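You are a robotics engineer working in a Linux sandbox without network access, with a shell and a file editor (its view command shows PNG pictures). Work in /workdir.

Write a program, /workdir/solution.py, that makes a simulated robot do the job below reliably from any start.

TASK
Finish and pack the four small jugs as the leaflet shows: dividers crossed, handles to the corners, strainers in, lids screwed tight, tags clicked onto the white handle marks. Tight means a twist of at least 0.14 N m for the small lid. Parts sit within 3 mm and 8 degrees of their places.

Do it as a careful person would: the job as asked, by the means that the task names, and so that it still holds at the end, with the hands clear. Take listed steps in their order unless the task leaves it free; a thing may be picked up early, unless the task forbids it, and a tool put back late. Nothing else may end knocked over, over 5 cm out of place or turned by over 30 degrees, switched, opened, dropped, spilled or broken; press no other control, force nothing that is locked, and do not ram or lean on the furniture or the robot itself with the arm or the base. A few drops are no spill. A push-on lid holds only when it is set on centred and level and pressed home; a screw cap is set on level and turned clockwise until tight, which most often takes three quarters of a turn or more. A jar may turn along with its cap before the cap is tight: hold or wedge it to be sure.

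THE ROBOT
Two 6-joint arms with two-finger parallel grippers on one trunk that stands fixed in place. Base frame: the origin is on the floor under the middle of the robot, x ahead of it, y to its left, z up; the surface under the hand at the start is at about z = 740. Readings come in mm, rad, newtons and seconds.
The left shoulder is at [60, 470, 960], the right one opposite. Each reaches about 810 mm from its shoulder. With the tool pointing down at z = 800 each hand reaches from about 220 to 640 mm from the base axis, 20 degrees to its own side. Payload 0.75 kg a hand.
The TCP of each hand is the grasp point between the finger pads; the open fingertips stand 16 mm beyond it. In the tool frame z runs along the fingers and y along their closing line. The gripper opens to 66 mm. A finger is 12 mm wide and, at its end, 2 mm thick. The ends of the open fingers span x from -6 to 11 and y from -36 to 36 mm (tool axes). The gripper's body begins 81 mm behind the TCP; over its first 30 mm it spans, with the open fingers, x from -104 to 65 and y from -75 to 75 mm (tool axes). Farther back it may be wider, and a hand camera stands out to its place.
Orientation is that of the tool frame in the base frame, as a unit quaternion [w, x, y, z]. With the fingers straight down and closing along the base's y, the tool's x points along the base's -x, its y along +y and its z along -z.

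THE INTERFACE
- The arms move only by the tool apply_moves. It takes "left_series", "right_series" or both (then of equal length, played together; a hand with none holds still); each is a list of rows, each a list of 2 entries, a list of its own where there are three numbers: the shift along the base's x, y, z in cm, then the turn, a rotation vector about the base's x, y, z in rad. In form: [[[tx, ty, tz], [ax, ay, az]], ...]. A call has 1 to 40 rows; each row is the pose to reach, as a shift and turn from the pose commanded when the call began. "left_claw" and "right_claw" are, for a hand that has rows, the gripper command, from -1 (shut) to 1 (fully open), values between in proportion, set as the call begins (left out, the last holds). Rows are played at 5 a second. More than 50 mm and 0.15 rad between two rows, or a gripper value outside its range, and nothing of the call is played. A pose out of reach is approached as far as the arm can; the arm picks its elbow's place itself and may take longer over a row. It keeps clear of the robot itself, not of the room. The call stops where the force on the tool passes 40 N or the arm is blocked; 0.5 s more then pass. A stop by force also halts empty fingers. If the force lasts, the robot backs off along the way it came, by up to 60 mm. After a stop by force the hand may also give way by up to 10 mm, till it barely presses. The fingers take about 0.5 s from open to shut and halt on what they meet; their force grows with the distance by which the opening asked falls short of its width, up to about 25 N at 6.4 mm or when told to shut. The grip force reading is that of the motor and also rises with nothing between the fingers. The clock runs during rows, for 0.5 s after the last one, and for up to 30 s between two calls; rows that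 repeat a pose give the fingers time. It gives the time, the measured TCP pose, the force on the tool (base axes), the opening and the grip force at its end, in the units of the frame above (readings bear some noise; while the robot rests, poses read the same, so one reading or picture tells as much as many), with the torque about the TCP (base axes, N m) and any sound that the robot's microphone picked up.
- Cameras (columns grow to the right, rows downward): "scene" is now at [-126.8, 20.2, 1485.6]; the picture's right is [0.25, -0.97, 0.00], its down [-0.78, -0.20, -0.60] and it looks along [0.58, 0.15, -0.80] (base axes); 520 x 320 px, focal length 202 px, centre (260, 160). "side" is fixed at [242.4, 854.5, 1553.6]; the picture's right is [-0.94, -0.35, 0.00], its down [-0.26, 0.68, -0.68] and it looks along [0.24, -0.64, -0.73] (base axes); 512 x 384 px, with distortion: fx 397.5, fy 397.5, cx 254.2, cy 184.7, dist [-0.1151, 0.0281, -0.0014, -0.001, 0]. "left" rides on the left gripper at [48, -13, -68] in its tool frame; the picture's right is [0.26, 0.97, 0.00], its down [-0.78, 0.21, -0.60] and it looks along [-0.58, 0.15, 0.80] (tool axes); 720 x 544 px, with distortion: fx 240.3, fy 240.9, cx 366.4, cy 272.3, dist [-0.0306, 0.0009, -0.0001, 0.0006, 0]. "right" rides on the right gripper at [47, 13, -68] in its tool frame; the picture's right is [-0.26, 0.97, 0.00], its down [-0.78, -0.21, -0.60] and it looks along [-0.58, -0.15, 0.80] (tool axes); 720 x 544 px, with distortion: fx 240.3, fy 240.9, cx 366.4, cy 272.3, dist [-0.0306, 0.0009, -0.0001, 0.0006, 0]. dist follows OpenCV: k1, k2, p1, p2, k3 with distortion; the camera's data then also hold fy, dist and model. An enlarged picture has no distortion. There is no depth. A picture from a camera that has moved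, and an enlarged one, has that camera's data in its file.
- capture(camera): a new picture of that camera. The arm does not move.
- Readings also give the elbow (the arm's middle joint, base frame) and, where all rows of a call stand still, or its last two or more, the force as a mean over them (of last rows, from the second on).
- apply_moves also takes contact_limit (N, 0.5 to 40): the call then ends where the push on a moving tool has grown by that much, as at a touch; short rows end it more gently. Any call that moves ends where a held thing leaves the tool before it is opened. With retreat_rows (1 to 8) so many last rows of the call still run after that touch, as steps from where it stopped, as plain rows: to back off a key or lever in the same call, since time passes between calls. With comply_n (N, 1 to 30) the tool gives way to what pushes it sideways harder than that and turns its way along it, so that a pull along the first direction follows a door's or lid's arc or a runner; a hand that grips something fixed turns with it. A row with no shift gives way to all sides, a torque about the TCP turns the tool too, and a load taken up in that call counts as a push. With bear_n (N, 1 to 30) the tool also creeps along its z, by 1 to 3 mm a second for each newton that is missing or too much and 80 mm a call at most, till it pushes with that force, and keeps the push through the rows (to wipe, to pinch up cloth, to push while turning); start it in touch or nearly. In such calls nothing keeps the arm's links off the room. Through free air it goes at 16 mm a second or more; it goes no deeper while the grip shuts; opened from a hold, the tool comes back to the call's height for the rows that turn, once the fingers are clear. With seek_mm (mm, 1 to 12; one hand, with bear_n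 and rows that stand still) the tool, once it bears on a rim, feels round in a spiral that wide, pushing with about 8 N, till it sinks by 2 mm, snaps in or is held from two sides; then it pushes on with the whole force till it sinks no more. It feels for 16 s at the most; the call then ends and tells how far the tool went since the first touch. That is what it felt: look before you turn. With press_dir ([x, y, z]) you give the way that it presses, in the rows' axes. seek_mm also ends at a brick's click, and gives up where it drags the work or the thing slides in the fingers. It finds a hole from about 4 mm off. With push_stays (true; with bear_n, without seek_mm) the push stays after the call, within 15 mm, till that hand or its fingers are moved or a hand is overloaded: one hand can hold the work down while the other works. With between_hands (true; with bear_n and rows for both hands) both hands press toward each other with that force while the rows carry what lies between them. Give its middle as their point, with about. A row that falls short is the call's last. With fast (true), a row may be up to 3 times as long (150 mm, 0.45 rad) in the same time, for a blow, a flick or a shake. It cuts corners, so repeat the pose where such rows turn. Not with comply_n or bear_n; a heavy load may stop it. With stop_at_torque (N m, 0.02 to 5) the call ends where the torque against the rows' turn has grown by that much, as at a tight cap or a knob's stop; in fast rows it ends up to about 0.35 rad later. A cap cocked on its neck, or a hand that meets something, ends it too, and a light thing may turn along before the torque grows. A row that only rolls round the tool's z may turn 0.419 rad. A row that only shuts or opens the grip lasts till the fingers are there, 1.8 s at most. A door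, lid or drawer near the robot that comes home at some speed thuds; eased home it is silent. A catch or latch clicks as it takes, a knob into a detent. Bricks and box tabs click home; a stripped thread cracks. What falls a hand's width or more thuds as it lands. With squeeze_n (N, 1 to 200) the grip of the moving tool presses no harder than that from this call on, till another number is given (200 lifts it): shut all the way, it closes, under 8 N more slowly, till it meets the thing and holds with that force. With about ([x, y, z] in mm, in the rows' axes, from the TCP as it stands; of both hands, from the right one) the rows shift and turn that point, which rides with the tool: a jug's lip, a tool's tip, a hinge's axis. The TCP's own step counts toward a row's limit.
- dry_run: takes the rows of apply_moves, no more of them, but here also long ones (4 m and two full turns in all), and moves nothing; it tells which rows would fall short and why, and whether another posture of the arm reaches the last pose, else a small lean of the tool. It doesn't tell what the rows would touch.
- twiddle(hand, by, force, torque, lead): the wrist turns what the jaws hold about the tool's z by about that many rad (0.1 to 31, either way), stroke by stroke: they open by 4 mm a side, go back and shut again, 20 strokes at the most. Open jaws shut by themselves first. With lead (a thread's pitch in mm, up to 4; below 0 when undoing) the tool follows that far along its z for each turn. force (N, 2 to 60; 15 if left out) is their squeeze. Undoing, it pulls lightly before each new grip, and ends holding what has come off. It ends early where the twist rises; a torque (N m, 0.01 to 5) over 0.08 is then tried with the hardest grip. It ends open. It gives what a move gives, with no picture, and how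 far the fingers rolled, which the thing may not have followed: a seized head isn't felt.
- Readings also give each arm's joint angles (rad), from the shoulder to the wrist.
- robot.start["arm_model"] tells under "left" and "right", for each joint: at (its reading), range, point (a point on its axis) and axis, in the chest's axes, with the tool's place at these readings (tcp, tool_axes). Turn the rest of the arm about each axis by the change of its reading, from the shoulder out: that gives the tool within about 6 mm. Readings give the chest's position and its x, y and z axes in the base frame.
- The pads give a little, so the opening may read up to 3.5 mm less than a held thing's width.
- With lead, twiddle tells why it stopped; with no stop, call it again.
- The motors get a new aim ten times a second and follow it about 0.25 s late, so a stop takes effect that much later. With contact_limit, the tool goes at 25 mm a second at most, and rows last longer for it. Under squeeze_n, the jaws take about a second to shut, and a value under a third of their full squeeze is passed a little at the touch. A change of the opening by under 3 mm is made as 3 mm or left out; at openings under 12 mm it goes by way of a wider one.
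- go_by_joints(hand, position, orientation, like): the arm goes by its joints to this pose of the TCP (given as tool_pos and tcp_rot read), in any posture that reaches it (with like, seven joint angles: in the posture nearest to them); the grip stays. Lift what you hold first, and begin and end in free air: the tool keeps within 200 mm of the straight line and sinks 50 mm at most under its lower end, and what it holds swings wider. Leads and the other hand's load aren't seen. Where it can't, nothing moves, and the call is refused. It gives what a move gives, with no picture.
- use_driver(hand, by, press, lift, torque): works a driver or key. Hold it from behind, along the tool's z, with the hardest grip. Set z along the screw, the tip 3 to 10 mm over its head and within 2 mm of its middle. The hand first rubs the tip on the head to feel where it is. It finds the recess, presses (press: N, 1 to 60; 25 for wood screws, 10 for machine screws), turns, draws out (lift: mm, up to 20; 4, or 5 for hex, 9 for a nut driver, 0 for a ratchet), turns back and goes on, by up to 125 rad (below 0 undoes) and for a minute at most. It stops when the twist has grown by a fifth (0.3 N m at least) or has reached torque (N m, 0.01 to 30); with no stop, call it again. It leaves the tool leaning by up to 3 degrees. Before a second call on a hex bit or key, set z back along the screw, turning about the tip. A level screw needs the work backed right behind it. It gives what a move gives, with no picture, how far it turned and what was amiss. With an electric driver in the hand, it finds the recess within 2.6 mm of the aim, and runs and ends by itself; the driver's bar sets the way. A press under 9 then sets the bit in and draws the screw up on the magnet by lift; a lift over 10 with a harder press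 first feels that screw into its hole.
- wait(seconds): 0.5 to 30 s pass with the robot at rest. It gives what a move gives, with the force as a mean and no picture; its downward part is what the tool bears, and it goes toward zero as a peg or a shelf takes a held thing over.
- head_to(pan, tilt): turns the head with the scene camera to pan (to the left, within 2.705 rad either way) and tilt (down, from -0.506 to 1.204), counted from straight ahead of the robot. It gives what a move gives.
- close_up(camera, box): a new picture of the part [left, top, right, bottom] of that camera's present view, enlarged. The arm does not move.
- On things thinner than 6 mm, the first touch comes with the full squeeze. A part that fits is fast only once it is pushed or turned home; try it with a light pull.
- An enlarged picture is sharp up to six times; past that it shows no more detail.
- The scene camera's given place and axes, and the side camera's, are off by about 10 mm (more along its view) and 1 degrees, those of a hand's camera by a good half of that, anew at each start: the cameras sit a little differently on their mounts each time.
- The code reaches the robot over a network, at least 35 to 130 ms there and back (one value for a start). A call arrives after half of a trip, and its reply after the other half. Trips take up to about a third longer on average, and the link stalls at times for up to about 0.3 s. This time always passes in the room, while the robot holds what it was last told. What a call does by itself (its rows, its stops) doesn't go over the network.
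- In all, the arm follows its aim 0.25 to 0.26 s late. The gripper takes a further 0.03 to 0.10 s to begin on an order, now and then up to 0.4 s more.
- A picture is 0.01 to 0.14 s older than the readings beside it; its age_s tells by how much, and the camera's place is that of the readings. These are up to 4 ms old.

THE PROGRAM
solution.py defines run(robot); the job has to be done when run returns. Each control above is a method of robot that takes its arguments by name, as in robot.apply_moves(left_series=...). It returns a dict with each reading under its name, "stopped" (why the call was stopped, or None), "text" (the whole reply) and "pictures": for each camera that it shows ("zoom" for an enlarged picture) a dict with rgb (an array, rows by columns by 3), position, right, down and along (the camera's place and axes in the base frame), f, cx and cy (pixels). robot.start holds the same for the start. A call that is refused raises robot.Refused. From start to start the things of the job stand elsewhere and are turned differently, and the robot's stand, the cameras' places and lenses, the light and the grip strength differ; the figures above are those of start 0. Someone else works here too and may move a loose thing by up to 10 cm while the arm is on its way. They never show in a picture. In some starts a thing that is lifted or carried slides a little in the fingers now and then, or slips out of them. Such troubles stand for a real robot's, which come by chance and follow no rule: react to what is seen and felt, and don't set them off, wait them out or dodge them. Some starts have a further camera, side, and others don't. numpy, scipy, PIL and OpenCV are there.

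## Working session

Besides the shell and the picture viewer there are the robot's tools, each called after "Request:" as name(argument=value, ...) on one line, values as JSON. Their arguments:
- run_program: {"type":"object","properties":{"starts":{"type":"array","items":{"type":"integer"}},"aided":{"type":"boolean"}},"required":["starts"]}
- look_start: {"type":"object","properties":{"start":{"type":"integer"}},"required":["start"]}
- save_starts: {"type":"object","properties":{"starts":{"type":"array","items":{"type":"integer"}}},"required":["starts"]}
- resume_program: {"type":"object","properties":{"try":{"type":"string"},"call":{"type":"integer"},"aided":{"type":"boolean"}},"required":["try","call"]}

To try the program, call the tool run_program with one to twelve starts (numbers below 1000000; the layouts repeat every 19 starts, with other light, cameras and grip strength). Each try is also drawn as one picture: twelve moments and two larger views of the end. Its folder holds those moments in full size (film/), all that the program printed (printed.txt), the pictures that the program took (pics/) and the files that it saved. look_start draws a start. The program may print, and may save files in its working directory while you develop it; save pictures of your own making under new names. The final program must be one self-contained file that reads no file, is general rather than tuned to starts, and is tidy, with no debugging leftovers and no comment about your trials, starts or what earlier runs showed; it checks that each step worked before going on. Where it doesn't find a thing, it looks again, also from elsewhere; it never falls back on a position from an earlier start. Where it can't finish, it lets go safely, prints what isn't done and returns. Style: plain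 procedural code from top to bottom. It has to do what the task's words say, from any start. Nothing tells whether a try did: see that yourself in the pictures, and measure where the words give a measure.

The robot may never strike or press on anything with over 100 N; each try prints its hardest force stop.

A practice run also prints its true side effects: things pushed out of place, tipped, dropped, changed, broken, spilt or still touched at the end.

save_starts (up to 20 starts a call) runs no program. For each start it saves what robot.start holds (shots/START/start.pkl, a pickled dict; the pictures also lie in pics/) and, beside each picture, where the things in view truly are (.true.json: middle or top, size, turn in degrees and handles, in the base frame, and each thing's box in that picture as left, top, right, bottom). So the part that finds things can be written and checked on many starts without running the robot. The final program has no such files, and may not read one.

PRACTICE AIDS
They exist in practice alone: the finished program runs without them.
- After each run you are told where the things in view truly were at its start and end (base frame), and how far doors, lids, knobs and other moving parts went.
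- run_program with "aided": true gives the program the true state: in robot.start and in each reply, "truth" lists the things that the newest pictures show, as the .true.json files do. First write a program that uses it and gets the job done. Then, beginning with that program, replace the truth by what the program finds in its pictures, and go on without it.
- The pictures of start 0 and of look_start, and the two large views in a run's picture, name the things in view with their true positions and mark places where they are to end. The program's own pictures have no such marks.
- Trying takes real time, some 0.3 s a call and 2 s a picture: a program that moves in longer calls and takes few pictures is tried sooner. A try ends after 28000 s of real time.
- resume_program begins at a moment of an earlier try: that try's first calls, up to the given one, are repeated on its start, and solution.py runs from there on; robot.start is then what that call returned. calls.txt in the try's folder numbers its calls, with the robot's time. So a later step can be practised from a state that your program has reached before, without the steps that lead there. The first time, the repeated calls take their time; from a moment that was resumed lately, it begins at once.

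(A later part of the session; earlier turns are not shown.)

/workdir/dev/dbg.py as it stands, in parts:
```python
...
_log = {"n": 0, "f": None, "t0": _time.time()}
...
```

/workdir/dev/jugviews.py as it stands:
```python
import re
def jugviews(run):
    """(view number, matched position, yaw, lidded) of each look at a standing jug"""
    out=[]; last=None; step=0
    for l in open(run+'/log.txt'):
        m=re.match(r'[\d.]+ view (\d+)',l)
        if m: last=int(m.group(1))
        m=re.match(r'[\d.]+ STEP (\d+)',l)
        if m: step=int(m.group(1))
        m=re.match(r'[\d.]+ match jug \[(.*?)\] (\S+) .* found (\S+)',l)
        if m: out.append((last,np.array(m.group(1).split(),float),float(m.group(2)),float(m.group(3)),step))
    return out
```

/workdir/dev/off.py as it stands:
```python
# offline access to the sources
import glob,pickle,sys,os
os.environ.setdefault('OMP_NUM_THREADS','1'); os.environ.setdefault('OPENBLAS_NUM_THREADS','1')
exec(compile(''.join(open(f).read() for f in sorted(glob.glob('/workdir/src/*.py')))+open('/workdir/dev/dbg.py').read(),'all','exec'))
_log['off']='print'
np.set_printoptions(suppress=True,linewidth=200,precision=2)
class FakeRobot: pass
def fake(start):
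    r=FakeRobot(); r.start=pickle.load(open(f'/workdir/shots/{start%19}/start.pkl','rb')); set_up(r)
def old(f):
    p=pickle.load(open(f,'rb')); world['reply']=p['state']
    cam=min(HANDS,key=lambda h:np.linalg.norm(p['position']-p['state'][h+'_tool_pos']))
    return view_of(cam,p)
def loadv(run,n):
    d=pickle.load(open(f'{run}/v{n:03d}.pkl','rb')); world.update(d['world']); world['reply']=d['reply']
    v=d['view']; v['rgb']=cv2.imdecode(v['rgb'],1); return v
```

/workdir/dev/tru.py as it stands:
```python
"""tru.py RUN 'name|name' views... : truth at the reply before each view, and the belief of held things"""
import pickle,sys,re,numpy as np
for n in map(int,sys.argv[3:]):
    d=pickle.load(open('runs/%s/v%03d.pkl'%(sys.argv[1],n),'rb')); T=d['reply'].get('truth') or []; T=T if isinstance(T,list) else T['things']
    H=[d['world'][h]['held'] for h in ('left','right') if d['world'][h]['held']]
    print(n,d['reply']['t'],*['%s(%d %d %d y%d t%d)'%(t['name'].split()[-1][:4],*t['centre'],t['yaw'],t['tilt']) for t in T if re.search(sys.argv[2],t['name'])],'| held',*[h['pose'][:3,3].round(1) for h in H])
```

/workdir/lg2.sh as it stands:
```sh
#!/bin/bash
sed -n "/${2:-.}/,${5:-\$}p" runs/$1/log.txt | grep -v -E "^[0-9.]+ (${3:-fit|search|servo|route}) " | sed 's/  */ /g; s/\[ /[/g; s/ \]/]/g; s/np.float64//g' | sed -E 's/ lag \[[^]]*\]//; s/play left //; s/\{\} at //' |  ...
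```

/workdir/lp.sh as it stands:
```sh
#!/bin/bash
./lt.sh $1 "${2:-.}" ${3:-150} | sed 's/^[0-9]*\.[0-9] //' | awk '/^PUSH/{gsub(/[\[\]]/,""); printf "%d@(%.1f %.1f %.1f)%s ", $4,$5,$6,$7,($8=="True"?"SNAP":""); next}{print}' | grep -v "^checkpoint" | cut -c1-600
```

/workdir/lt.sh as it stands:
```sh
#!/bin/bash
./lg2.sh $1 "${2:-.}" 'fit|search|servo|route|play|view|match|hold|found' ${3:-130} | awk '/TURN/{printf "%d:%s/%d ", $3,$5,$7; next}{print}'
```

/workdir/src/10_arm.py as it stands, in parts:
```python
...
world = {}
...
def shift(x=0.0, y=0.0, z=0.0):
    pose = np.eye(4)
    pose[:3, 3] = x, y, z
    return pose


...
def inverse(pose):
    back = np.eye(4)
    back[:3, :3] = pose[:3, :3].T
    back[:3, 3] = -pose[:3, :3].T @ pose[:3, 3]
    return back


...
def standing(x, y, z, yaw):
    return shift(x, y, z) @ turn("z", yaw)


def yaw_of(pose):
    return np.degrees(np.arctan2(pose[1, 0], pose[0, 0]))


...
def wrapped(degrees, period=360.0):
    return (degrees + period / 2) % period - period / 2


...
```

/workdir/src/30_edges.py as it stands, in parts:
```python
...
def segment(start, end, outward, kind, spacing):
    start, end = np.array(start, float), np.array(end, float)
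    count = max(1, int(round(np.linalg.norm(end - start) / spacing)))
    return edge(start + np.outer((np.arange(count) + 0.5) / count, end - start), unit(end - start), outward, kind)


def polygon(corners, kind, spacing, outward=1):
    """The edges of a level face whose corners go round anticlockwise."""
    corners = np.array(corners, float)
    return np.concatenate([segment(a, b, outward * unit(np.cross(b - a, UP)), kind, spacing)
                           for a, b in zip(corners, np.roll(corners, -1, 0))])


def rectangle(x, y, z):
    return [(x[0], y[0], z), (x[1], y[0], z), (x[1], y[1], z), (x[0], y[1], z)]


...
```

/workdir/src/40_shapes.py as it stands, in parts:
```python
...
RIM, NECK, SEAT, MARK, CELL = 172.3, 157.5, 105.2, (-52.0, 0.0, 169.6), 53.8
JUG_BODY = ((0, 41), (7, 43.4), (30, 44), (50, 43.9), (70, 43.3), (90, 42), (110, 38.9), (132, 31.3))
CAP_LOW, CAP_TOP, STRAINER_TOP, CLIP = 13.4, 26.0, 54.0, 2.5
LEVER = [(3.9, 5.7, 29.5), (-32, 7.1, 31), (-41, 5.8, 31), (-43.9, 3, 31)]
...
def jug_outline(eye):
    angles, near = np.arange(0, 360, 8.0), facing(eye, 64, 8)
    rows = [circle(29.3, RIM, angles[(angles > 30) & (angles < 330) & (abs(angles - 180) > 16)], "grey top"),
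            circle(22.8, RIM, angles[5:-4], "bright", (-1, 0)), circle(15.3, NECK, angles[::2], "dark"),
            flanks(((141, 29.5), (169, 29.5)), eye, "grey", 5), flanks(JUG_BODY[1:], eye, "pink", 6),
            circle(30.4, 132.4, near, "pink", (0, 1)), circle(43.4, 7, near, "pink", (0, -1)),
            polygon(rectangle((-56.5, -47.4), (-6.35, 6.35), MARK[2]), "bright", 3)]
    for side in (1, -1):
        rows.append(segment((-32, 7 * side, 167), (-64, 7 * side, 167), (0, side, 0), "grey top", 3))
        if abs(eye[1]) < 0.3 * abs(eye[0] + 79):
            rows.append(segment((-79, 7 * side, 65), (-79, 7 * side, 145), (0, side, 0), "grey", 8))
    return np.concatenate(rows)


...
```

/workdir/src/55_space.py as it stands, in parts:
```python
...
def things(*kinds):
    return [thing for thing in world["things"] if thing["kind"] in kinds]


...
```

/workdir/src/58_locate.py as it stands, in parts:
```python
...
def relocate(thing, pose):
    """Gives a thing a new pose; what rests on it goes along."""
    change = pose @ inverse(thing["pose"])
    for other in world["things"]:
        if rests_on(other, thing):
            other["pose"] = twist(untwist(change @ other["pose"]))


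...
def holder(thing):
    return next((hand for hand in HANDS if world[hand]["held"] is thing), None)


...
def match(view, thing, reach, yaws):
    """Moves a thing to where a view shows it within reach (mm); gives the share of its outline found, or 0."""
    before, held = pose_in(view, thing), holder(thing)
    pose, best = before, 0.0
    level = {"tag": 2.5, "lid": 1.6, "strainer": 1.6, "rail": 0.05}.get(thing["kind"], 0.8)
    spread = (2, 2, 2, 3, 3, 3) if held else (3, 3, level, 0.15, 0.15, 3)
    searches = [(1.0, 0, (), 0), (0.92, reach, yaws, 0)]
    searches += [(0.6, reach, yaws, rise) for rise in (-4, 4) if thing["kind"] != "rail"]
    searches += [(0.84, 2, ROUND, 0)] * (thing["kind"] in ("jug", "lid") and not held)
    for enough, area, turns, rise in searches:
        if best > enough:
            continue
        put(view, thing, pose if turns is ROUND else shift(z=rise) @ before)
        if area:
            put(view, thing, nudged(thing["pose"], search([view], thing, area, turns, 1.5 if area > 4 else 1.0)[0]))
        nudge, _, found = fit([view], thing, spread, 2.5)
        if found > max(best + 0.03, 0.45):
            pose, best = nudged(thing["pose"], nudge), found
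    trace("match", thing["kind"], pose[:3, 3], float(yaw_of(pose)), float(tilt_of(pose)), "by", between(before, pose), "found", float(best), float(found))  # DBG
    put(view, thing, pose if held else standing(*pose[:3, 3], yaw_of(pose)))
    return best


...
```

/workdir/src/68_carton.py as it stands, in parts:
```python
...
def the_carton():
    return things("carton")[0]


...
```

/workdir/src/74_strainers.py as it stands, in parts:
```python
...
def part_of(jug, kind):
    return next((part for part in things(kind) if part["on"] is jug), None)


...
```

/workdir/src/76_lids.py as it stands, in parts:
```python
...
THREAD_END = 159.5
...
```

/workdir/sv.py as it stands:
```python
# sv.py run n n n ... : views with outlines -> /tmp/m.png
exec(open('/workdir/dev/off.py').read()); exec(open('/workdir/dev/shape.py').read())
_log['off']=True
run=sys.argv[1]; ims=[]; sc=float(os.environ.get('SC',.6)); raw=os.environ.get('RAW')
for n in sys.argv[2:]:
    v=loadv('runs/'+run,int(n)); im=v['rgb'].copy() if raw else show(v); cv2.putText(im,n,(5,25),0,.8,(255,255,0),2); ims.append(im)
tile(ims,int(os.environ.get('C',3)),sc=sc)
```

View /tmp/m.png

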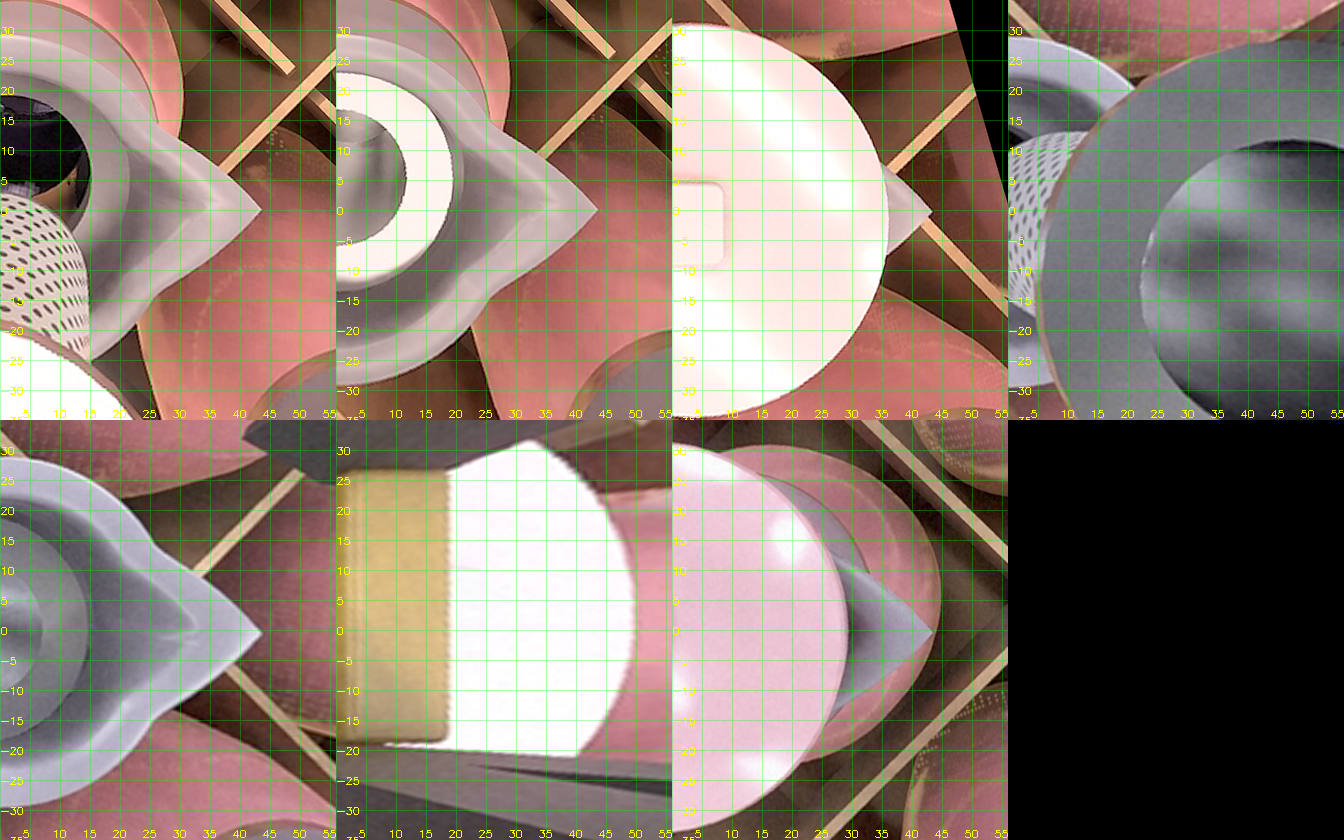

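```bash
cd /workdir && python - <<'E'
import re
p='src/40_shapes.py'; s=open(p).read()
s=s.replace("""polygon(rectangle((-56.5, -47.4), (-6.35, 6.35), MARK[2]), "bright", 3)]
    for side in (1, -1):
""","""polygon(rectangle((-56.5, -47.4), (-6.35, 6.35), MARK[2]), "bright", 3)]
    for side in (1, -1):
        rows += [segment((a[0], a[1] * side, RIM), (b[0], b[1] * side, RIM), (0.6, 0.8 * side, 0), "grey top", 2)
                 for a, b in zip(SPOUT, SPOUT[1:])]
""")
s=s.replace("CAP_LOW, CAP_TOP, STRAINER_TOP","SPOUT = ((26.5, 13.9), (35, 7.9), (43.6, 0))\nCAP_LOW, CAP_TOP, STRAINER_TOP")
open(p,'w').write(s)
E
cat > dev/t_lidded.py <<'E'
exec(open('/workdir/dev/off.py').read()); exec(open('/workdir/dev/shape.py').read()); exec(open('/workdir/dev/jugviews.py').read())
_log['off']=True
rng=np.random.default_rng(0)
if os.environ.get('NOSPOUT'): SPOUT=()
R=[]
for run in sys.argv[1:]:
    E=[]
    for n,p,yaw,f,step in jugviews(run):
        if step<13: continue
        v=loadv(run,n); T=world['reply'].get('truth'); T=T if isinstance(T,list) else T['things']
        jug=min(things('jug'),key=lambda j:np.linalg.norm(j['pose'][:2,3]-p[:2])); lid=part_of(jug,'lid')
        if not lid or holder(jug) or holder(lid) or world['left']['held']: continue
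        c=[t for t in T if t['name']=='display carton']
        if not c: continue
        c=c[0]; ct=standing(*c['centre'][:2],740,wrapped(c['yaw'],90)); M=the_carton()['pose']@inverse(ct)
        true=min((M@standing(*t['centre'][:2],744,t['yaw'])@shift(20) for t in T if t['name']=='small jug'),key=lambda q:np.linalg.norm(q[:2,3]-p[:2]))
        if np.linalg.norm(true[:2,3]-p[:2])>30: continue
        lid['tight']=True; lid['pose']=jug['pose']@shift(z=THREAD_END)
        relocate(jug,true@standing(*rng.normal(0,2.5,2),0,rng.normal(0,5)))
        found=match(v,jug,8,range(-16,17,4)); e=inverse(true)@jug['pose']
        E.append((n,*e[:3,3],yaw_of(e),found,wrapped(yaw-yaw_of(true)),f))
        if len(E)>=14: break
    E=np.array(E); R.append(E); print(run,len(E),'mean',E[:,1:].mean(0),'sd',E[:,1:].std(0),'minfound',E[:,5].min().round(2))
E
R="runs/050_start1 runs/050_start2 runs/050_start4 runs/050_start15 runs/050_start16 runs/047_start6"; (NOSPOUT=1 python dev/t_lidded.py $R > /tmp/o1 2>&1 &) ; python dev/t_lidded.py $R; sleep 3; cat /tmp/o1
```

```text
runs/050_start1 14 mean [ 0.56  0.39  0.22 -0.66  0.71  2.51  0.56] sd [0.72 0.37 0.23 0.23 0.03 2.13 0.16] minfound 0.66
runs/050_start2 14 mean [-0.08  0.23 -0.07 -0.37  0.7   2.16  0.59] sd [0.3  0.43 0.16 0.59 0.04 2.42 0.18] minfound 0.66
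runs/050_start4 14 mean [ 0.59  0.66  0.06 -0.64  0.75 -0.44  0.7 ] sd [0.44 0.35 0.31 0.38 0.04 0.65 0.07] minfound 0.65
runs/050_start15 14 mean [ 0.71 -0.24  0.13  0.09  0.74  0.39  0.65] sd [0.49 0.84 0.15 0.46 0.02 6.59 0.2 ] minfound 0.71
runs/050_start16 14 mean [ 1.34 -0.45  1.47 -2.11  0.44 -1.88  0.61] sd [1.94 1.86 1.9  2.91 0.33 0.92 0.26] minfound 0.0
runs/047_start6 14 mean [0.94 0.34 0.28 0.02 0.73 5.5  0.59] sd [ 0.44  0.44  0.24  0.52  0.04 11.01  0.31] minfound 0.66
runs/050_start1 14 mean [ 0.57  0.36  0.22 -0.78  0.69  2.51  0.56] sd [0.73 0.38 0.23 0.3  0.03 2.13 0.16] minfound 0.64
runs/050_start2 14 mean [-0.09  0.29 -0.06 -0.11  0.69  2.16  0.59] sd [0.3  0.42 0.19 0.78 0.05 2.42 0.18] minfound 0.61
runs/050_start4 14 mean [ 0.58  0.64  0.06 -0.72  0.73 -0.44  0.7 ] sd [0.44 0.34 0.3  0.49 0.05 0.65 0.07] minfound 0.61
runs/050_start15 14 mean [ 0.7  -0.22  0.12  0.31  0.71  0.39  0.65] sd [0.5  0.85 0.15 0.83 0.03 6.59 0.2 ] minfound 0.67
runs/050_start16 14 mean [  0.69  -0.68   1.72 -15.54   0.53  -1.88   0.61] sd [ 2.42  1.7   1.93 45.17  0.34  0.92  0.26] minfound 0.0
runs/047_start6 14 mean [0.93 0.35 0.26 0.29 0.73 5.5  0.59] sd [ 0.43  0.45  0.23  0.79  0.05 11.01  0.31] minfound 0.64
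```

```bash
cd /workdir && cat > dev/t_lidded2.py <<'E'
exec(open('/workdir/dev/off.py').read()); import re
_log['off']=True
for run in sys.argv[1:]:
    out=[]; lidv=None
    for l in open(run+'/log.txt'):
        m=re.match(r'[\d.]+ view (\d+)',l)
        if m: last=int(m.group(1))
        if ' match lid ' in l: lidv=last
        if ' RESULT ' in l and ' jug [' in l and 'TRUE' not in l:
            v=loadv(run,lidv+1); T=world['reply'].get('truth'); T=T if isinstance(T,list) else T['things']
            p=v['tools']['left'][:3,3]
            lid=min((t for t in things('lid') if t['on']),key=lambda t:np.hypot(*(t['pose'][:2,3]-p[:2]))); jug=lid['on']
            tl=min((t for t in T if t['name']=='small lid' and t['centre'][2]>900),key=lambda t:np.hypot(*(t['centre'][:2]-p[:2])))
            tj=min((t for t in T if t['name']=='small jug'),key=lambda t:np.hypot(*(np.array(t['centre'][:2])-tl['centre'][:2])))
            seen=lid['pose']; jug['pose']=standing(*seen[:2,3],jug['pose'][2,3],yaw_of(jug['pose']))
            f=match(v,jug,8,range(-16,17,4))
            out.append('v%d true %d got %.1f d%s f%.2f'%(lidv+1,wrapped(tl['yaw']-tj['yaw']),wrapped(yaw_of(seen)-yaw_of(jug['pose'])),(jug['pose']-seen)[:2,3].round(1),f))
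    print(run[5:],' | '.join(out))
E
sed -i 's/searches += \[(0.84, 2, ROUND, 0)\] \* (thing\["kind"\] in ("jug", "lid") and not held)/searches += [(0.84, 2, ROUND, 0)] * (thing["kind"] in ("jug", "lid") and not held and thing["on"] is None)/' src/58_locate.py
python dev/t_lidded2.py runs/047_start[06] runs/050_start{1,2,4,9,15,16}
```

```text
047_start0 v126 true 1 got 0.2 d[ 0.2 -0.4] f0.68 | v147 true 0 got 0.2 d[ 0.3 -0.7] f0.83 | v171 true 0 got -1.0 d[ 0.6 -0.6] f0.82
047_start6 v127 true 2 got 2.0 d[ 0.5 -0.5] f0.75 | v152 true 0 got -1.7 d[ 0.4 -0.1] f0.69 | v171 true 0 got -0.9 d[0.4 0.1] f0.75 | v195 true -1 got 1.2 d[ 0.4 -0.1] f0.81
050_start1 v122 true 0 got -1.2 d[ 0.5 -0.6] f0.70 | v171 true 0 got 0.1 d[ 0.1 -0.1] f0.79 | v201 true 1 got 0.3 d[-0.1  0.2] f0.75
050_start2 v131 true 0 got -0.4 d[-0.3  0.1] f0.59 | v160 true 0 got 0.2 d[-0.4 -0.1] f0.76 | v179 true 1 got 0.9 d[-0.3 -0.3] f0.70 | v193 true 1 got 0.3 d[-0.4 -0.6] f0.81
050_start4 v133 true 0 got -0.7 d[ 0.5 -0.6] f0.65 | v148 true 0 got -0.3 d[0.3 0.1] f0.83 | v167 true 0 got 0.2 d[0.5 0.3] f0.75 | v188 true -1 got 0.8 d[0.2 0.1] f0.77
050_start9 v126 true -1 got -2.0 d[1.2 0.5] f0.65
050_start15 v130 true 0 got -17.6 d[ 0. -0.] f0.00 | v154 true 1 got 0.3 d[ 0.3 -1. ] f0.81 | v173 true 0 got -0.0 d[ 0.3 -0.9] f0.76 | v197 true 1 got 0.5 d[ 0.3 -0.2] f0.82
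050_start16 v149 true -4 got -3.8 d[ 0.  -0.6] f0.68 | v199 true -3 got -3.0 d[-0.1 -0.6] f0.77 | v213 true 2 got 2.4 d[-0.1 -0.1] f0.71 | v232 true 1 got 0.3 d[-0.  -0.2] f0.73
```

```bash
cd /workdir && grep -n -E "view (12[7-9]|13[0-6]) |match" runs/050_start15/log.txt | awk -F: '$1>1150 && $1<1400' | sed 's/  */ /g' | cut -c1-170 | head -30; SC=0.62 python sv.py 050_start15 129 130 132; python dev/tru.py 050_start15 'jug|lid' 129 130 | cut -c1-400
```

```text
1155:763.1 view 127 left
1159:763.1 match lid [506.83 167.01 906.01] -42.46 0.00 by [ 1.45 -1.38 -0.01 0. -0. -0.11] found 0.86 0.86
1161:764.9 view 128 left
1165:764.9 match lid [507.14 166.7 906.45] -42.95 0.02 by [ 0.31 -0.31 0.44 0.02 0.01 -0.49] found 0.88 0.88
1222:800.2 view 129 left
1232:800.2 match lid [505.38 168.39 904.51] 117.12 0.00 by [0. 0. 0. 0. 0. 0.] found 0.00 0.18
1233:800.2 view 130 left
1243:800.2 match jug [505.38 168.39 744.51] 134.72 0.00 by [0. 0. 0. 0. 0. 0.] found 0.00 0.21
1244:800.2 view 131 left
1246:800.2 match carton [453.69 221.63 740.2 ] -0.27 0.01 by [ 1.13 -0.24 -0.29 -0.01 -0.01 -0.1 ] found 1.00 1.00
1247:800.2 view 132 left
1257:800.2 match jug [510.89 178.99 748.04] 117.54 0.03 by [ 4.48 10.94 3.82 0.01 -0.03 -17.07] found 0.47 0.47
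1258:800.2 view 133 left
1268:800.2 match jug [510.85 179.19 744.09] 99.81 0.05 by [ -0.04 0.2 -3.95 -0.01 -0.05 -17.73] found 0.55 0.48
1270:800.2 view 134 left
1272:800.2 match carton [453.65 221.57 740.12] -0.27 0.02 by [-0.05 -0.06 -0.08 -0.01 -0.01 -0. ] found 0.94 0.94
1273:800.2 view 135 left
1279:800.2 match jug [510.96 179.23 744.19] 117.32 0.09 by [ 0.15 0.1 0.18 -0.06 -0.06 17.51] found 0.72 0.72
1284:805.9 view 136 left
1290:805.9 match jug [510.9 179.14 744.37] 117.17 0.09 by [-0.05 -0.08 0.17 -0.03 -0.09 -0.15] found 0.74 0.75
1298:807.9 match jug [510.95 179.36 744.39] 117.20 0.09 by [ 0.05 0.22 0.02 -0.04 -0.08 0.03] found 0.70 0.73
1349:828.3 match carton [453.65 221.38 740.1 ] -0.23 0.02 by [ 0. -0.18 -0.02 -0.01 -0.01 0.03] found 1.00 1.00
1356:828.3 match jug [506.97 168.95 744.5 ] 134.01 0.06 by [ 0.2 0.99 0.4 -0.04 -0.04 -0.65] found 0.68 0.70
1369:842.8 match lid [316.25 41.43 739.09] 37.94 0.01 by [ 0.16 -1.32 -0.23 -0. -0.01 -0.1 ] found 0.97 0.97
1373:844.4 match lid [316.38 41.55 738.98] 37.94 0.01 by [ 0.13 0.12 -0.12 -0.01 -0.01 -0. ] found 0.95 0.95
129 800.2 jug(521 157 830 y117 t0) jug(523 285 830 y-135 t0) jug(387 287 830 y-45 t0) jug(387 151 830 y45 t0) lid(311 36 756 y38 t0) lid(516 168 920 y117 t0) lid(312 -141 756 y43 t0) | held
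130 800.2 jug(521 157 830 y117 t0) jug(523 285 830 y-135 t0) jug(387 287 830 y-45 t0) jug(387 151 830 y45 t0) lid(311 36 756 y38 t0) lid(516 168 920 y117 t0) lid(312 -141 756 y43 t0) | held
```

View /tmp/m.png

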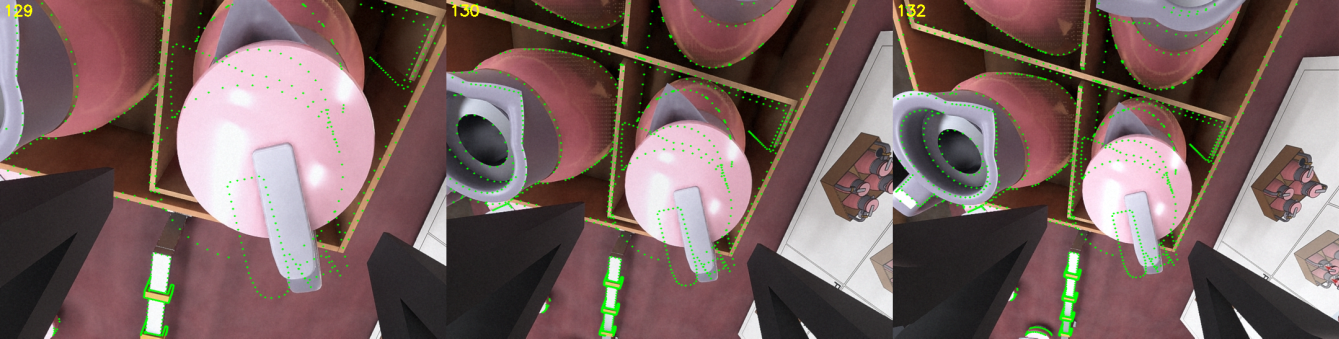

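```bash
cd /workdir && for r in 050_start1 050_start2 050_start4 050_start9 050_start15 050_start16 047_start6; do echo "== $r"; awk '/ TURN /{ if($3>335) printf "%d:%d/%d ", $3,$5*100,$7; next} / RESULT .* jug \[/ && !/TRUE/{s=$0; sub(/.*jug/,"",s); gsub(/  */," ",s); print " => " s}' runs/$r/log.txt; done | cut -c1-330
```

```text
== 050_start1
337:3/12 341:3/12 345:6/8 349:13/12 352:17/11 355:16/12 358:19/12 360:23/6 362:24/12 364:25/6 366:26/7 368:28/7 370:27/13 371:31/8 373:40/10  =>  [ 0.51 -0.15 0.09 -0. 0. -4.93]
337:0/8 341:5/9 345:10/7 348:12/13 352:20/10 354:22/12 356:23/6 358:22/9 359:28/7 362:26/8 364:28/7 366:32/8 367:44/7  =>  [-2.94 1.02 0.07 -0. 0. -4.34]
337:1/8 341:9/10 345:11/10 349:17/10 351:14/7 355:21/7 356:25/8 358:24/8 360:28/8 362:25/8 364:34/8 366:28/7 367:36/7  =>  [ 1.11 2.07 0.08 -0. 0. 3.31]
== 050_start2
337:7/7 342:5/12 345:11/4 349:11/4 353:12/9 357:24/6 358:21/4 360:27/3 362:32/4 364:32/3 366:30/12 368:28/4 370:28/3 372:30/4 374:34/5 375:39/11  =>  [ 2.27 2.12 3.83 -0. 0. -7.1 ]
337:7/11 341:10/4 345:14/5 349:17/4 351:13/4 354:24/4 356:21/11 358:21/12 360:30/8 362:28/11 364:23/8 366:28/7 367:40/5  =>  [-1.24 1.26 -0.13 0. 0. -4.99]
338:5/6 341:5/6 345:7/5 349:13/6 353:20/6 355:20/4 357:25/5 358:25/5 360:28/5 362:24/5 365:26/5 366:27/5 367:54/6  =>  [ 0.34 0.51 -0.13 -0. -0. -3. ]
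337:5/10 341:7/8 344:11/8 349:13/10 352:15/7 356:22/8 358:22/7 360:26/11 361:27/9 364:26/10 365:31/8 368:27/7 369:27/7 371:36/10  =>  [-1.45 -4.63 0.42 -0. 0. -8.97]
== 050_start4
337:1/12 341:10/10 344:11/7 348:14/4 352:16/7 356:24/5 357:30/4 360:24/9 361:26/5 363:28/5 365:28/14 367:25/12 369:28/9 371:28/12 373:41/13  =>  [ 1.03 5.7 3.55 -0. -0. -11.4 ]
337:7/7 341:11/6 344:15/7 348:18/6 350:19/7 352:22/8 354:26/6 356:31/5 358:32/5 360:30/8 362:25/6 363:26/8 365:30/12 366:48/10  =>  [-3.28 2.27 -0.03 0. 0. -5.13]
337:2/8 341:9/10 345:12/9 348:10/11 352:18/10 354:16/11 358:25/8 360:24/10 362:28/7 364:28/6 366:33/6 367:30/7 368:53/6  =>  [ 2.02 3.04 0.32 0. 0. -3.52]
337:3/9 341:6/8 345:12/8 349:11/9 353:16/8 356:28/7 358:30/7 360:28/7 362:23/7 364:27/8 366:25/9 367:44/7  =>  [-2.25 -0.95 -0.36 -0. 0. -3.23]
== 050_start9
336:5/24 341:3/21 344:12/19 348:9/19 352:16/18 356:19/23 358:24/18 359:25/18 361:28/20 363:26/20 365:26/18 367:31/17 369:28/20 370:49/18  =>  [ 3.82 2.02 -0.14 -0. 0. 33.27]
== 050_start15
338:7/14 341:10/12 345:15/12 350:16/9 353:18/9 355:18/9 357:16/11 361:26/9 363:25/10 365:24/10 367:28/10 368:25/12 370:27/11 373:31/11 375:33/10 376:27/13 378:28/11 381:31/9  =>  [ 3.61 11.61 -0.11 -0. 0. -34.92]
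337:10/7 341:13/9 345:14/6 349:15/9 352:21/7 354:26/7 356:21/8 358:28/7 360:28/7 362:27/7 364:33/7 366:32/7 368:35/7  =>  [-2.38 1.58 0.05 0. -0. -4.33]
337:4/6 341:2/10 345:8/7 349:14/10 352:20/6 354:21/7 356:19/8 358:22/8 360:20/6 362:32/5 364:27/5 366:31/6 368:28/7 370:27/6 370:57/6  =>  [ 1.81 1. 0.02 0. 0. -3.48]
335:5/9 339:9/8 342:13/8 346:15/6 350:20/8 352:21/7 353:18/10 356:27/9 357:20/9 359:23/10 361:22/8 363:28/8 364:41/9  =>  [-0.4 0.7 -0.06 -0. 0. -2.43]
== 050_start16
337:5/10 341:6/8 345:13/8 349:15/9 353:19/13 354:21/12 357:22/12 358:25/8 360:26/9 362:28/9 364:30/11 366:25/14 368:26/13 370:35/9  =>  [ 2.11 1.87 0.27 -0. 0. -10.28]
337:2/10 341:9/9 344:15/9 348:19/10 350:20/8 352:20/8 354:24/9 356:24/10 358:23/11 360:28/9 362:31/11 364:26/7 366:28/7 366:53/9  =>  [-2.12 1.57 -0.39 -0. 0. -3.68]
338:3/9 342:3/8 345:12/7 349:14/8 353:17/8 355:18/9 357:20/8 359:18/9 360:24/8 362:24/8 364:24/9 366:30/8 368:24/10 370:23/11 371:42/9  =>  [ 3.32 1.97 0.13 -0. 0. -8.33]
337:6/9 341:10/9 344:15/10 348:14/10 352:14/10 356:19/10 358:21/9 360:24/10 361:26/10 363:28/10 365:28/10 367:28/11 369:22/11 371:25/10 373:21/10 375:22/10 377:30/10  =>  [ -3.62 -9.29 -0.01 0. -0. -15.36]
== 047_start6
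338:6/7 341:11/8 345:14/12 349:14/12 353:21/7 355:19/12 357:21/13 359:20/7 361:22/15 363:26/6 365:31/9 367:26/12 368:28/10 371:27/10 372:28/7 374:28/9 376:28/9 378:27/12 380:31/10 382:28/14 385:22/11 386:24/12 388:28/12 389:44/14  =>  [ 4.58 13.4 0.19 0. 0. -20.83]
337:6/7 341:4/7 345:11/5 348:13/7 352:19/6 354:22/5 356:23/6 358:24/6 360:24/8 362:31/6 364:32/7 366:27/5 368:31/6 369:35/5  =>  [-5.06 0.04 0.3 0. 0. -6.31]
337:2/9 341:7/8 345:11/8 348:14/9 353:14/8 356:21/7 358:25/8 360:28/9 362:23/8 364:28/8 365:27/8 368:26/7 369:28/8 370:53/8  =>  [ 2.32 3.57 0.41 0. 0. -3.76]
337:10/8 340:12/9 344:12/9 348:11/9 352:15/9 355:17/9 358:23/9 359:31/8 361:28/8 363:32/9 365:30/9 365:63/8  =>  [-0.26 -0.83 0.02 -0. 0. -4.76]
```

```bash
cd /workdir && ./lg2.sh 050_start2 "STEP 20" 'fit|search|servo|play|PUSH' 150 | cut -d' ' -f2- | tr '\n' '|' | sed 's/view \([0-9]*\) [a-z]*|/v\1 /g' | tr '|' '\n' | head -70; ./lg2.sh 050_start2 "STEP 13" 'fit|search|servo|play|PUSH|view|match|TURN|hold|route|AT|PICK|PLAN|checkpoint' 150 'x' 2>/dev/null | head -0; grep -E "STEP|OFF|RESULT|TROUBLE" runs/050_start2/log.txt | sed -n '/STEP 13/,$p' | sed 's/  */ /g' | cut -c1-150
```

```text
STEP 20 tag 4 real 1146 cpu 123 MB 447
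PLAN tag [453.93 -177.75 806.44] inf
route left 12 21.00 [23.426687157832376, 30.0]
PICK right tag 5.58 [-6.6 0. 5.59] lean 16.00 yaw -0.00
route right 19 21.00 [30.0, 30.0]
v241 match tag [453.88 -177.93 806.26] -90.32 0.01 by [-0.05 -0.18 -0.18 0. 0.01 0.04] found 0.94 0.94
v242 match tag [453.71 -177.7 806.09] -90.17 0.00 by [-0.17 0.23 -0.17 0. 0. 0.15] found 0.96 0.96
AT tag [-0.39 0.45 -0.2 0.24 -0.1 0.34]
route right 45 21.00 [3.1813865789401996, 21.32263237512627]
v243 hold tag pose [464.74 -8.65 867.65] 88.25 tilt 3.57 found 0.78
v244 match rail [454.87 -95.59 803.59] -90.31 0.02 by [-0.27 -0.02 -0. 0.02 -0. 0.07] found 0.96 0.96
v245 hold tag pose [460.43 -8.44 836.05] 89.55 tilt 0.24 found 0.86
v246 match rail [454.94 -95.53 803.59] -90.35 0.01 by [0.06 0.05 -0. 0.01 -0. -0.04] found 0.97 0.97
v247 v248 match tag [455.98 -6.35 805.68] 90.79 0.01 by [0.62 0.02 -0.4 -0. -0.01 0.99] found 0.84 0.84
route right 19 21.00 [30.0, 30.0]
PICK left tag 6.23 [1.75 -0. 7.36] lean 24.00 yaw -0.00
route left 24 21.00 [30.0, 30.0]
v249 match tag [455.24 -6.46 806.99] 90.49 0.01 by [-0.74 -0.11 1.31 -0. 0.01 -0.3] found 0.76 0.77
v250 match tag [454.92 -6.04 807.17] 90.65 0.01 by [-0.32 0.42 0.18 0. 0.01 0.17] found 0.63 0.63
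AT tag [-0.62 0.81 -2.77 0.25 0.3 0.01]
route left 16 4.50 [4.414991837612817, 16.21890619627587]
v251 hold tag pose [570.3 127.08 987.44] 132.59 tilt 1.01 found 0.55
v252 match jug [520.86 164.37 743.06] -46.64 0.00 by [0.48 0.22 0.39 -0. -0. -179.4] found 0.71 0.71
route left 32 21.00 [24.472698328899746, 17.62534470958784]
v253 hold tag pose [451.73 215.12 979.9] -46.89 tilt 2.02 found 0.67
v254 match jug [520.86 164.37 743.06] -46.64 0.00 by [0. 0. 0. 0. 0. 0.] found 0.00 0.12
v255 match carton [467.91 219.16 738.86] -1.96 0.01 by [-0.18 -0.2 0.14 0.01 0.01 0.1] found 0.97 0.97
v256 match jug [520.76 164.26 743.19] -46.55 0.00 by [0. 0. 0. 0. 0. 0.] found 0.00 0.33
TROUBLE a jug is not where it was put
route left 4 21.00 [26.457665797912057, 15.96002034042972]
v257 hold tag pose [457.66 210.98 982.68] -46.69 tilt 0.66 found 0.67
v258 match jug [521.15 163.94 743.2] 143.45 0.01 by [0.39 -0.32 0. 0.01 0. -170.] found 0.60 0.60
route left 32 21.00 [14.66453504789406, 16.21890619627593]
v259 hold tag pose [570.08 138.1 984.27] 143.58 tilt 1.99 found 0.57
v260 match jug [520.79 164.32 743.14] -46.19 0.01 by [-0.36 0.37 -0.06 0. 0.01 170.36] found 0.67 0.67
route left 31 21.00 [17.030210140794566, 17.4528312545365]
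v261 hold tag pose [450.07 218.03 984.43] -45.99 tilt 2.76 found 0.75
v262 match jug [520.79 164.32 743.14] -46.19 0.00 by [0. 0. 0. 0. 0. 0.] found 0.00 0.12
v263 match carton [468. 218.88 738.99] -2.03 0.01 by [0.09 -0.27 0.13 -0. 0.01 -0.06] found 0.98 0.98
v264 match jug [520.82 163.99 743.27] -46.25 0.00 by [0. 0. 0. 0. 0. 0.] found 0.00 0.21
TROUBLE a jug is not where it was put
route left 4 21.00 [22.0159556912432, 15.712635196638136]
v265 hold tag pose [455.49 211.75 981.93] -46.40 tilt 0.91 found 0.69
v266 match jug [521.11 163.82 743.27] 133.75 0.00 by [0.29 -0.17 0. 0. -0. 180.] found 0.53 0.53
route left 33 21.00 [13.515488203185619, 16.218906196275622]
v267 hold tag pose [567.86 125.9 984.94] 134.06 tilt 1.95 found 0.53
v268 match jug [520.93 164.55 743.13] 133.51 0.01 by [-0.17 0.73 -0.14 -0. -0.01 -0.24] found 0.60 0.58
v269 hold tag pose [567.45 125.88 942.23] 134.13 tilt 21.20 found 0.55
v270 match jug [520.87 164.45 742.82] 132.50 0.02 by [-0.07 -0.1 -0.31 0.01 -0.02 -1.01] found 0.62 0.62
v271 v272 v273 hold tag pose [563.18 123.43 949.29] 132.42 tilt 2.16 found 0.52
v274 match jug [520.98 164.89 742.95] 132.82 0.01 by [0.11 0.44 0.13 -0.01 -0. 0.32] found 0.56 0.47
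v275 v276 v277 hold tag pose [564.58 126.22 943.42] 132.38 tilt 0.42 found 0.53
v278 match jug [521.11 165.29 743.13] 133.81 0.01 by [0.13 0.4 0.18 -0.01 -0.01 0.99] found 0.53 0.46
v279 v280 v281 hold tag pose [563.06 127.51 945.06] 133.05 tilt 0.17 found 0.54
v282 match jug [520.31 165.74 743.28] 134.79 0.02 by [-0.8 0.45 0.16 -0.01 -0.02 0.98] found 0.53 0.51
v283 v284 TROUBLE a tag does not go on the jug
STOPPED Traceback (most recent call last):
File "solution.py", line 2270, in run
attempt(*step); world['step']=k+1; checkpoint('s%02d'%(k+1))
~~~~~~~^^^^^^^
File "solution.py", line 2140, in attempt
raise Trouble("three tries have failed")
three tries have failed

route left 18 7.93 [4.158902531161335, 15.442579016927404]
v285 hold tag pose [461.66 -2.59 871.33] 91.72 tilt 15.72 found 0.60
v286 match rail [454.24 -95.15 804.67] -90.45 0.00 by [-0.7 0.39 -0. -0. 0. -0.1] found 0.93 0.93
v287 hold tag pose [460.97 -5.89 837.83] 90.18 tilt 0.20 found 0.56
v288 match rail [454.08 -94.98 804.67] -90.23 0.01 by [-0.16 0.16 -0. -0.01 0. 0.22] found 0.84 0.84
v289 route left 24 21.00 [30.0, 30.0]
696.0 STEP 13 lid 1 real 563 cpu 70 MB 447
788.5 RESULT [ 1.06 4.02 155.3 0. -0. -3.49] jug [ 2.27 2.12 3.83 -0. 0. -7.1 ]
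788.5 OFF jug [ 2.86 -6.3 -0.14] -9.72
822.5 OFF jug [ 3.18 -9.21 0.11] -7.67
846.6 OFF jug [ 4.2 -14.42 0.27] -7.43
875.6 OFF jug [ 0.06 -0.66 -0.06] -0.19
875.6 STEP 14 lid 2 real 707 cpu 87 MB 447
974.9 RESULT [ 0.38 0.18 159.12 -0. -0. 0.3 ] jug [-1.24 1.26 -0.13 0. 0. -4.99]
974.9 OFF jug [-0.02 -2.22 -0.35] -4.78
1004.8 OFF jug [0.59 0.02 0.31] -0.32
1004.8 STEP 15 lid 3 real 794 cpu 94 MB 447
1120.9 RESULT [ 0.35 0.29 159.93 0. 0. 0.69] jug [ 0.34 0.51 -0.13 -0. -0. -3. ]
1120.9 OFF jug [0.6 0.21 0.46] -3.01
1120.9 STEP 16 lid 4 real 864 cpu 100 MB 447
1248.0 RESULT [ 0.36 0.59 159.67 0. -0. 0.37] jug [-1.45 -4.63 0.42 -0. 0. -8.97]
1248.0 OFF jug [ 2.34 -4.17 0.29] -8.85
1275.6 OFF jug [0.79 0.75 0.37] -0.26
1275.6 STEP 17 tag 1 real 956 cpu 109 MB 447
1346.2 RESULT jug [ 0.47 0.8 0.72 -0. 0. -2.52] TRUE (array([0.75918117, 1.30601377, 0.4 ]), 0.0, 0, 0)
1346.2 STEP 18 tag 2 real 1004 cpu 112 MB 447
1428.8 TROUBLE the left hand finds no free way
1474.3 RESULT jug [-0.78 0.27 0.02 -0. -0. -1.12] TRUE (array([0.09183857, 1.65291045, 0.4 ]), 1.0, 0, 0)
1474.3 STEP 19 tag 3 real 1080 cpu 118 MB 447
1581.4 RESULT jug [ 0.91 0.25 0.6 -0. 0. -0.19] TRUE (array([ 123.70151751, -127.58755371, 0.4 ]), 87.0, 0, 0)
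1581.4 STEP 20 tag 4 real 1146 cpu 123 MB 447
1663.3 TROUBLE a jug is not where it was put
1690.1 TROUBLE a jug is not where it was put
1777.0 TROUBLE a tag does not go on the jug
```

```bash
cd /workdir && ./lp.sh 050_start2 "view 268" | head -8 | cut -c1-700; python dev/tru.py 050_start2 'tag|jug' 268 269 271 272 273 275 276 | cut -c1-420;  SC=0.62 python sv.py 050_start2 267 269 271 272 273 276
```

```text
-2@(0.3 -0.5 15.5) 0@(-0.5 -0.2 15.7) 1@(-0.2 2.0 13.1) 3@(-1.1 0.4 12.2) 5@(-1.2 0.3 12.0) 6@(-1.1 0.4 11.8) 8@(-1.8 -0.2 11.3) 2@(-0.5 1.6 15.1) 4@(-0.1 -0.0 12.2) 6@(-0.7 0.3 11.8) 7@(-0.9 0.1 11.2) 7@(-1.8 0.3 10.7) 9@(-1.7 0.6 10.5) 1@(0.1 -0.8 16.5) 1@(0.9 -0.1 13.2) 4@(-1.3 -0.2 13.1) 6@(-1.5 -0.3 13.1) 7@(-0.9 -0.3 12.9) 11@(-1.4 0.1 12.9) 0@(0.8 0.6 17.8) 1@(0.1 0.7 13.6) 2@(-1.2 0.4 12.6) 3@(-1.5 0.7 12.1) 6@(-1.4 0.2 11.8) 5@(-1.2 0.5 11.6) 12@(-2.2 -0.3 11.4) TROUBLE a tag does not go on the jug
STOPPED Traceback (most recent call last):
 File "solution.py", line 2270, in run
 attempt(*step); world['step']=k+1; checkpoint('s%02d'%(k+1))
 ~~~~~~~^^^^^^^
 File "solution.py", line 2140, in attempt
 raise Trouble("three tries have failed")
<run_path>.Trouble: three tries have failed
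268 1706.7 jug(538 150 830 y130 t0) jug(541 287 830 y-138 t0) jug(402 156 830 y40 t0) jug(407 291 830 y-47 t0) tag(377 136 889 y40 t0) tag(565 308 889 y-137 t0) | held [567.9 125.9 984.9]
269 1713.4 jug(538 150 830 y130 t0) jug(541 287 830 y-138 t0) jug(402 156 830 y40 t0) jug(407 291 830 y-47 t0) tag(377 136 889 y40 t0) tag(565 308 889 y-137 t0) | held [565.3 126.8 943. ]
271 1718.1 jug(538 151 830 y130 t0) jug(541 287 830 y-138 t0) jug(402 156 830 y40 t0) jug(407 291 830 y-47 t0) tag(377 136 889 y40 t0) tag(565 308 889 y-137 t0) | held [556.2 125.9 932.9]
272 1726.5 jug(538 151 830 y131 t0) jug(541 287 830 y-138 t0) jug(402 156 830 y40 t0) jug(407 291 830 y-47 t0) tag(377 136 889 y40 t0) tag(565 308 889 y-137 t0) | held [556.7 124.1 926.3]
273 1729.2 jug(538 151 830 y131 t0) jug(541 287 830 y-138 t0) jug(402 156 830 y40 t0) jug(407 291 830 y-47 t0) tag(377 136 889 y40 t0) tag(565 308 889 y-137 t0) | held [564.1 124.  949.7]
275 1733.2 jug(538 151 830 y131 t0) jug(541 287 830 y-138 t0) jug(402 156 830 y40 t0) jug(407 291 830 y-47 t0) tag(377 136 889 y40 t0) tag(565 308 889 y-137 t0) | held [554.2 125.7 932.1]
276 1740.6 jug(539 151 830 y132 t0) jug(541 287 830 y-138 t0) jug(402 156 830 y40 t0) jug(407 291 830 y-47 t0) tag(377 136 889 y40 t0) tag(565 308 889 y-137 t0) | held [556.3 124.7 925.7]
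```

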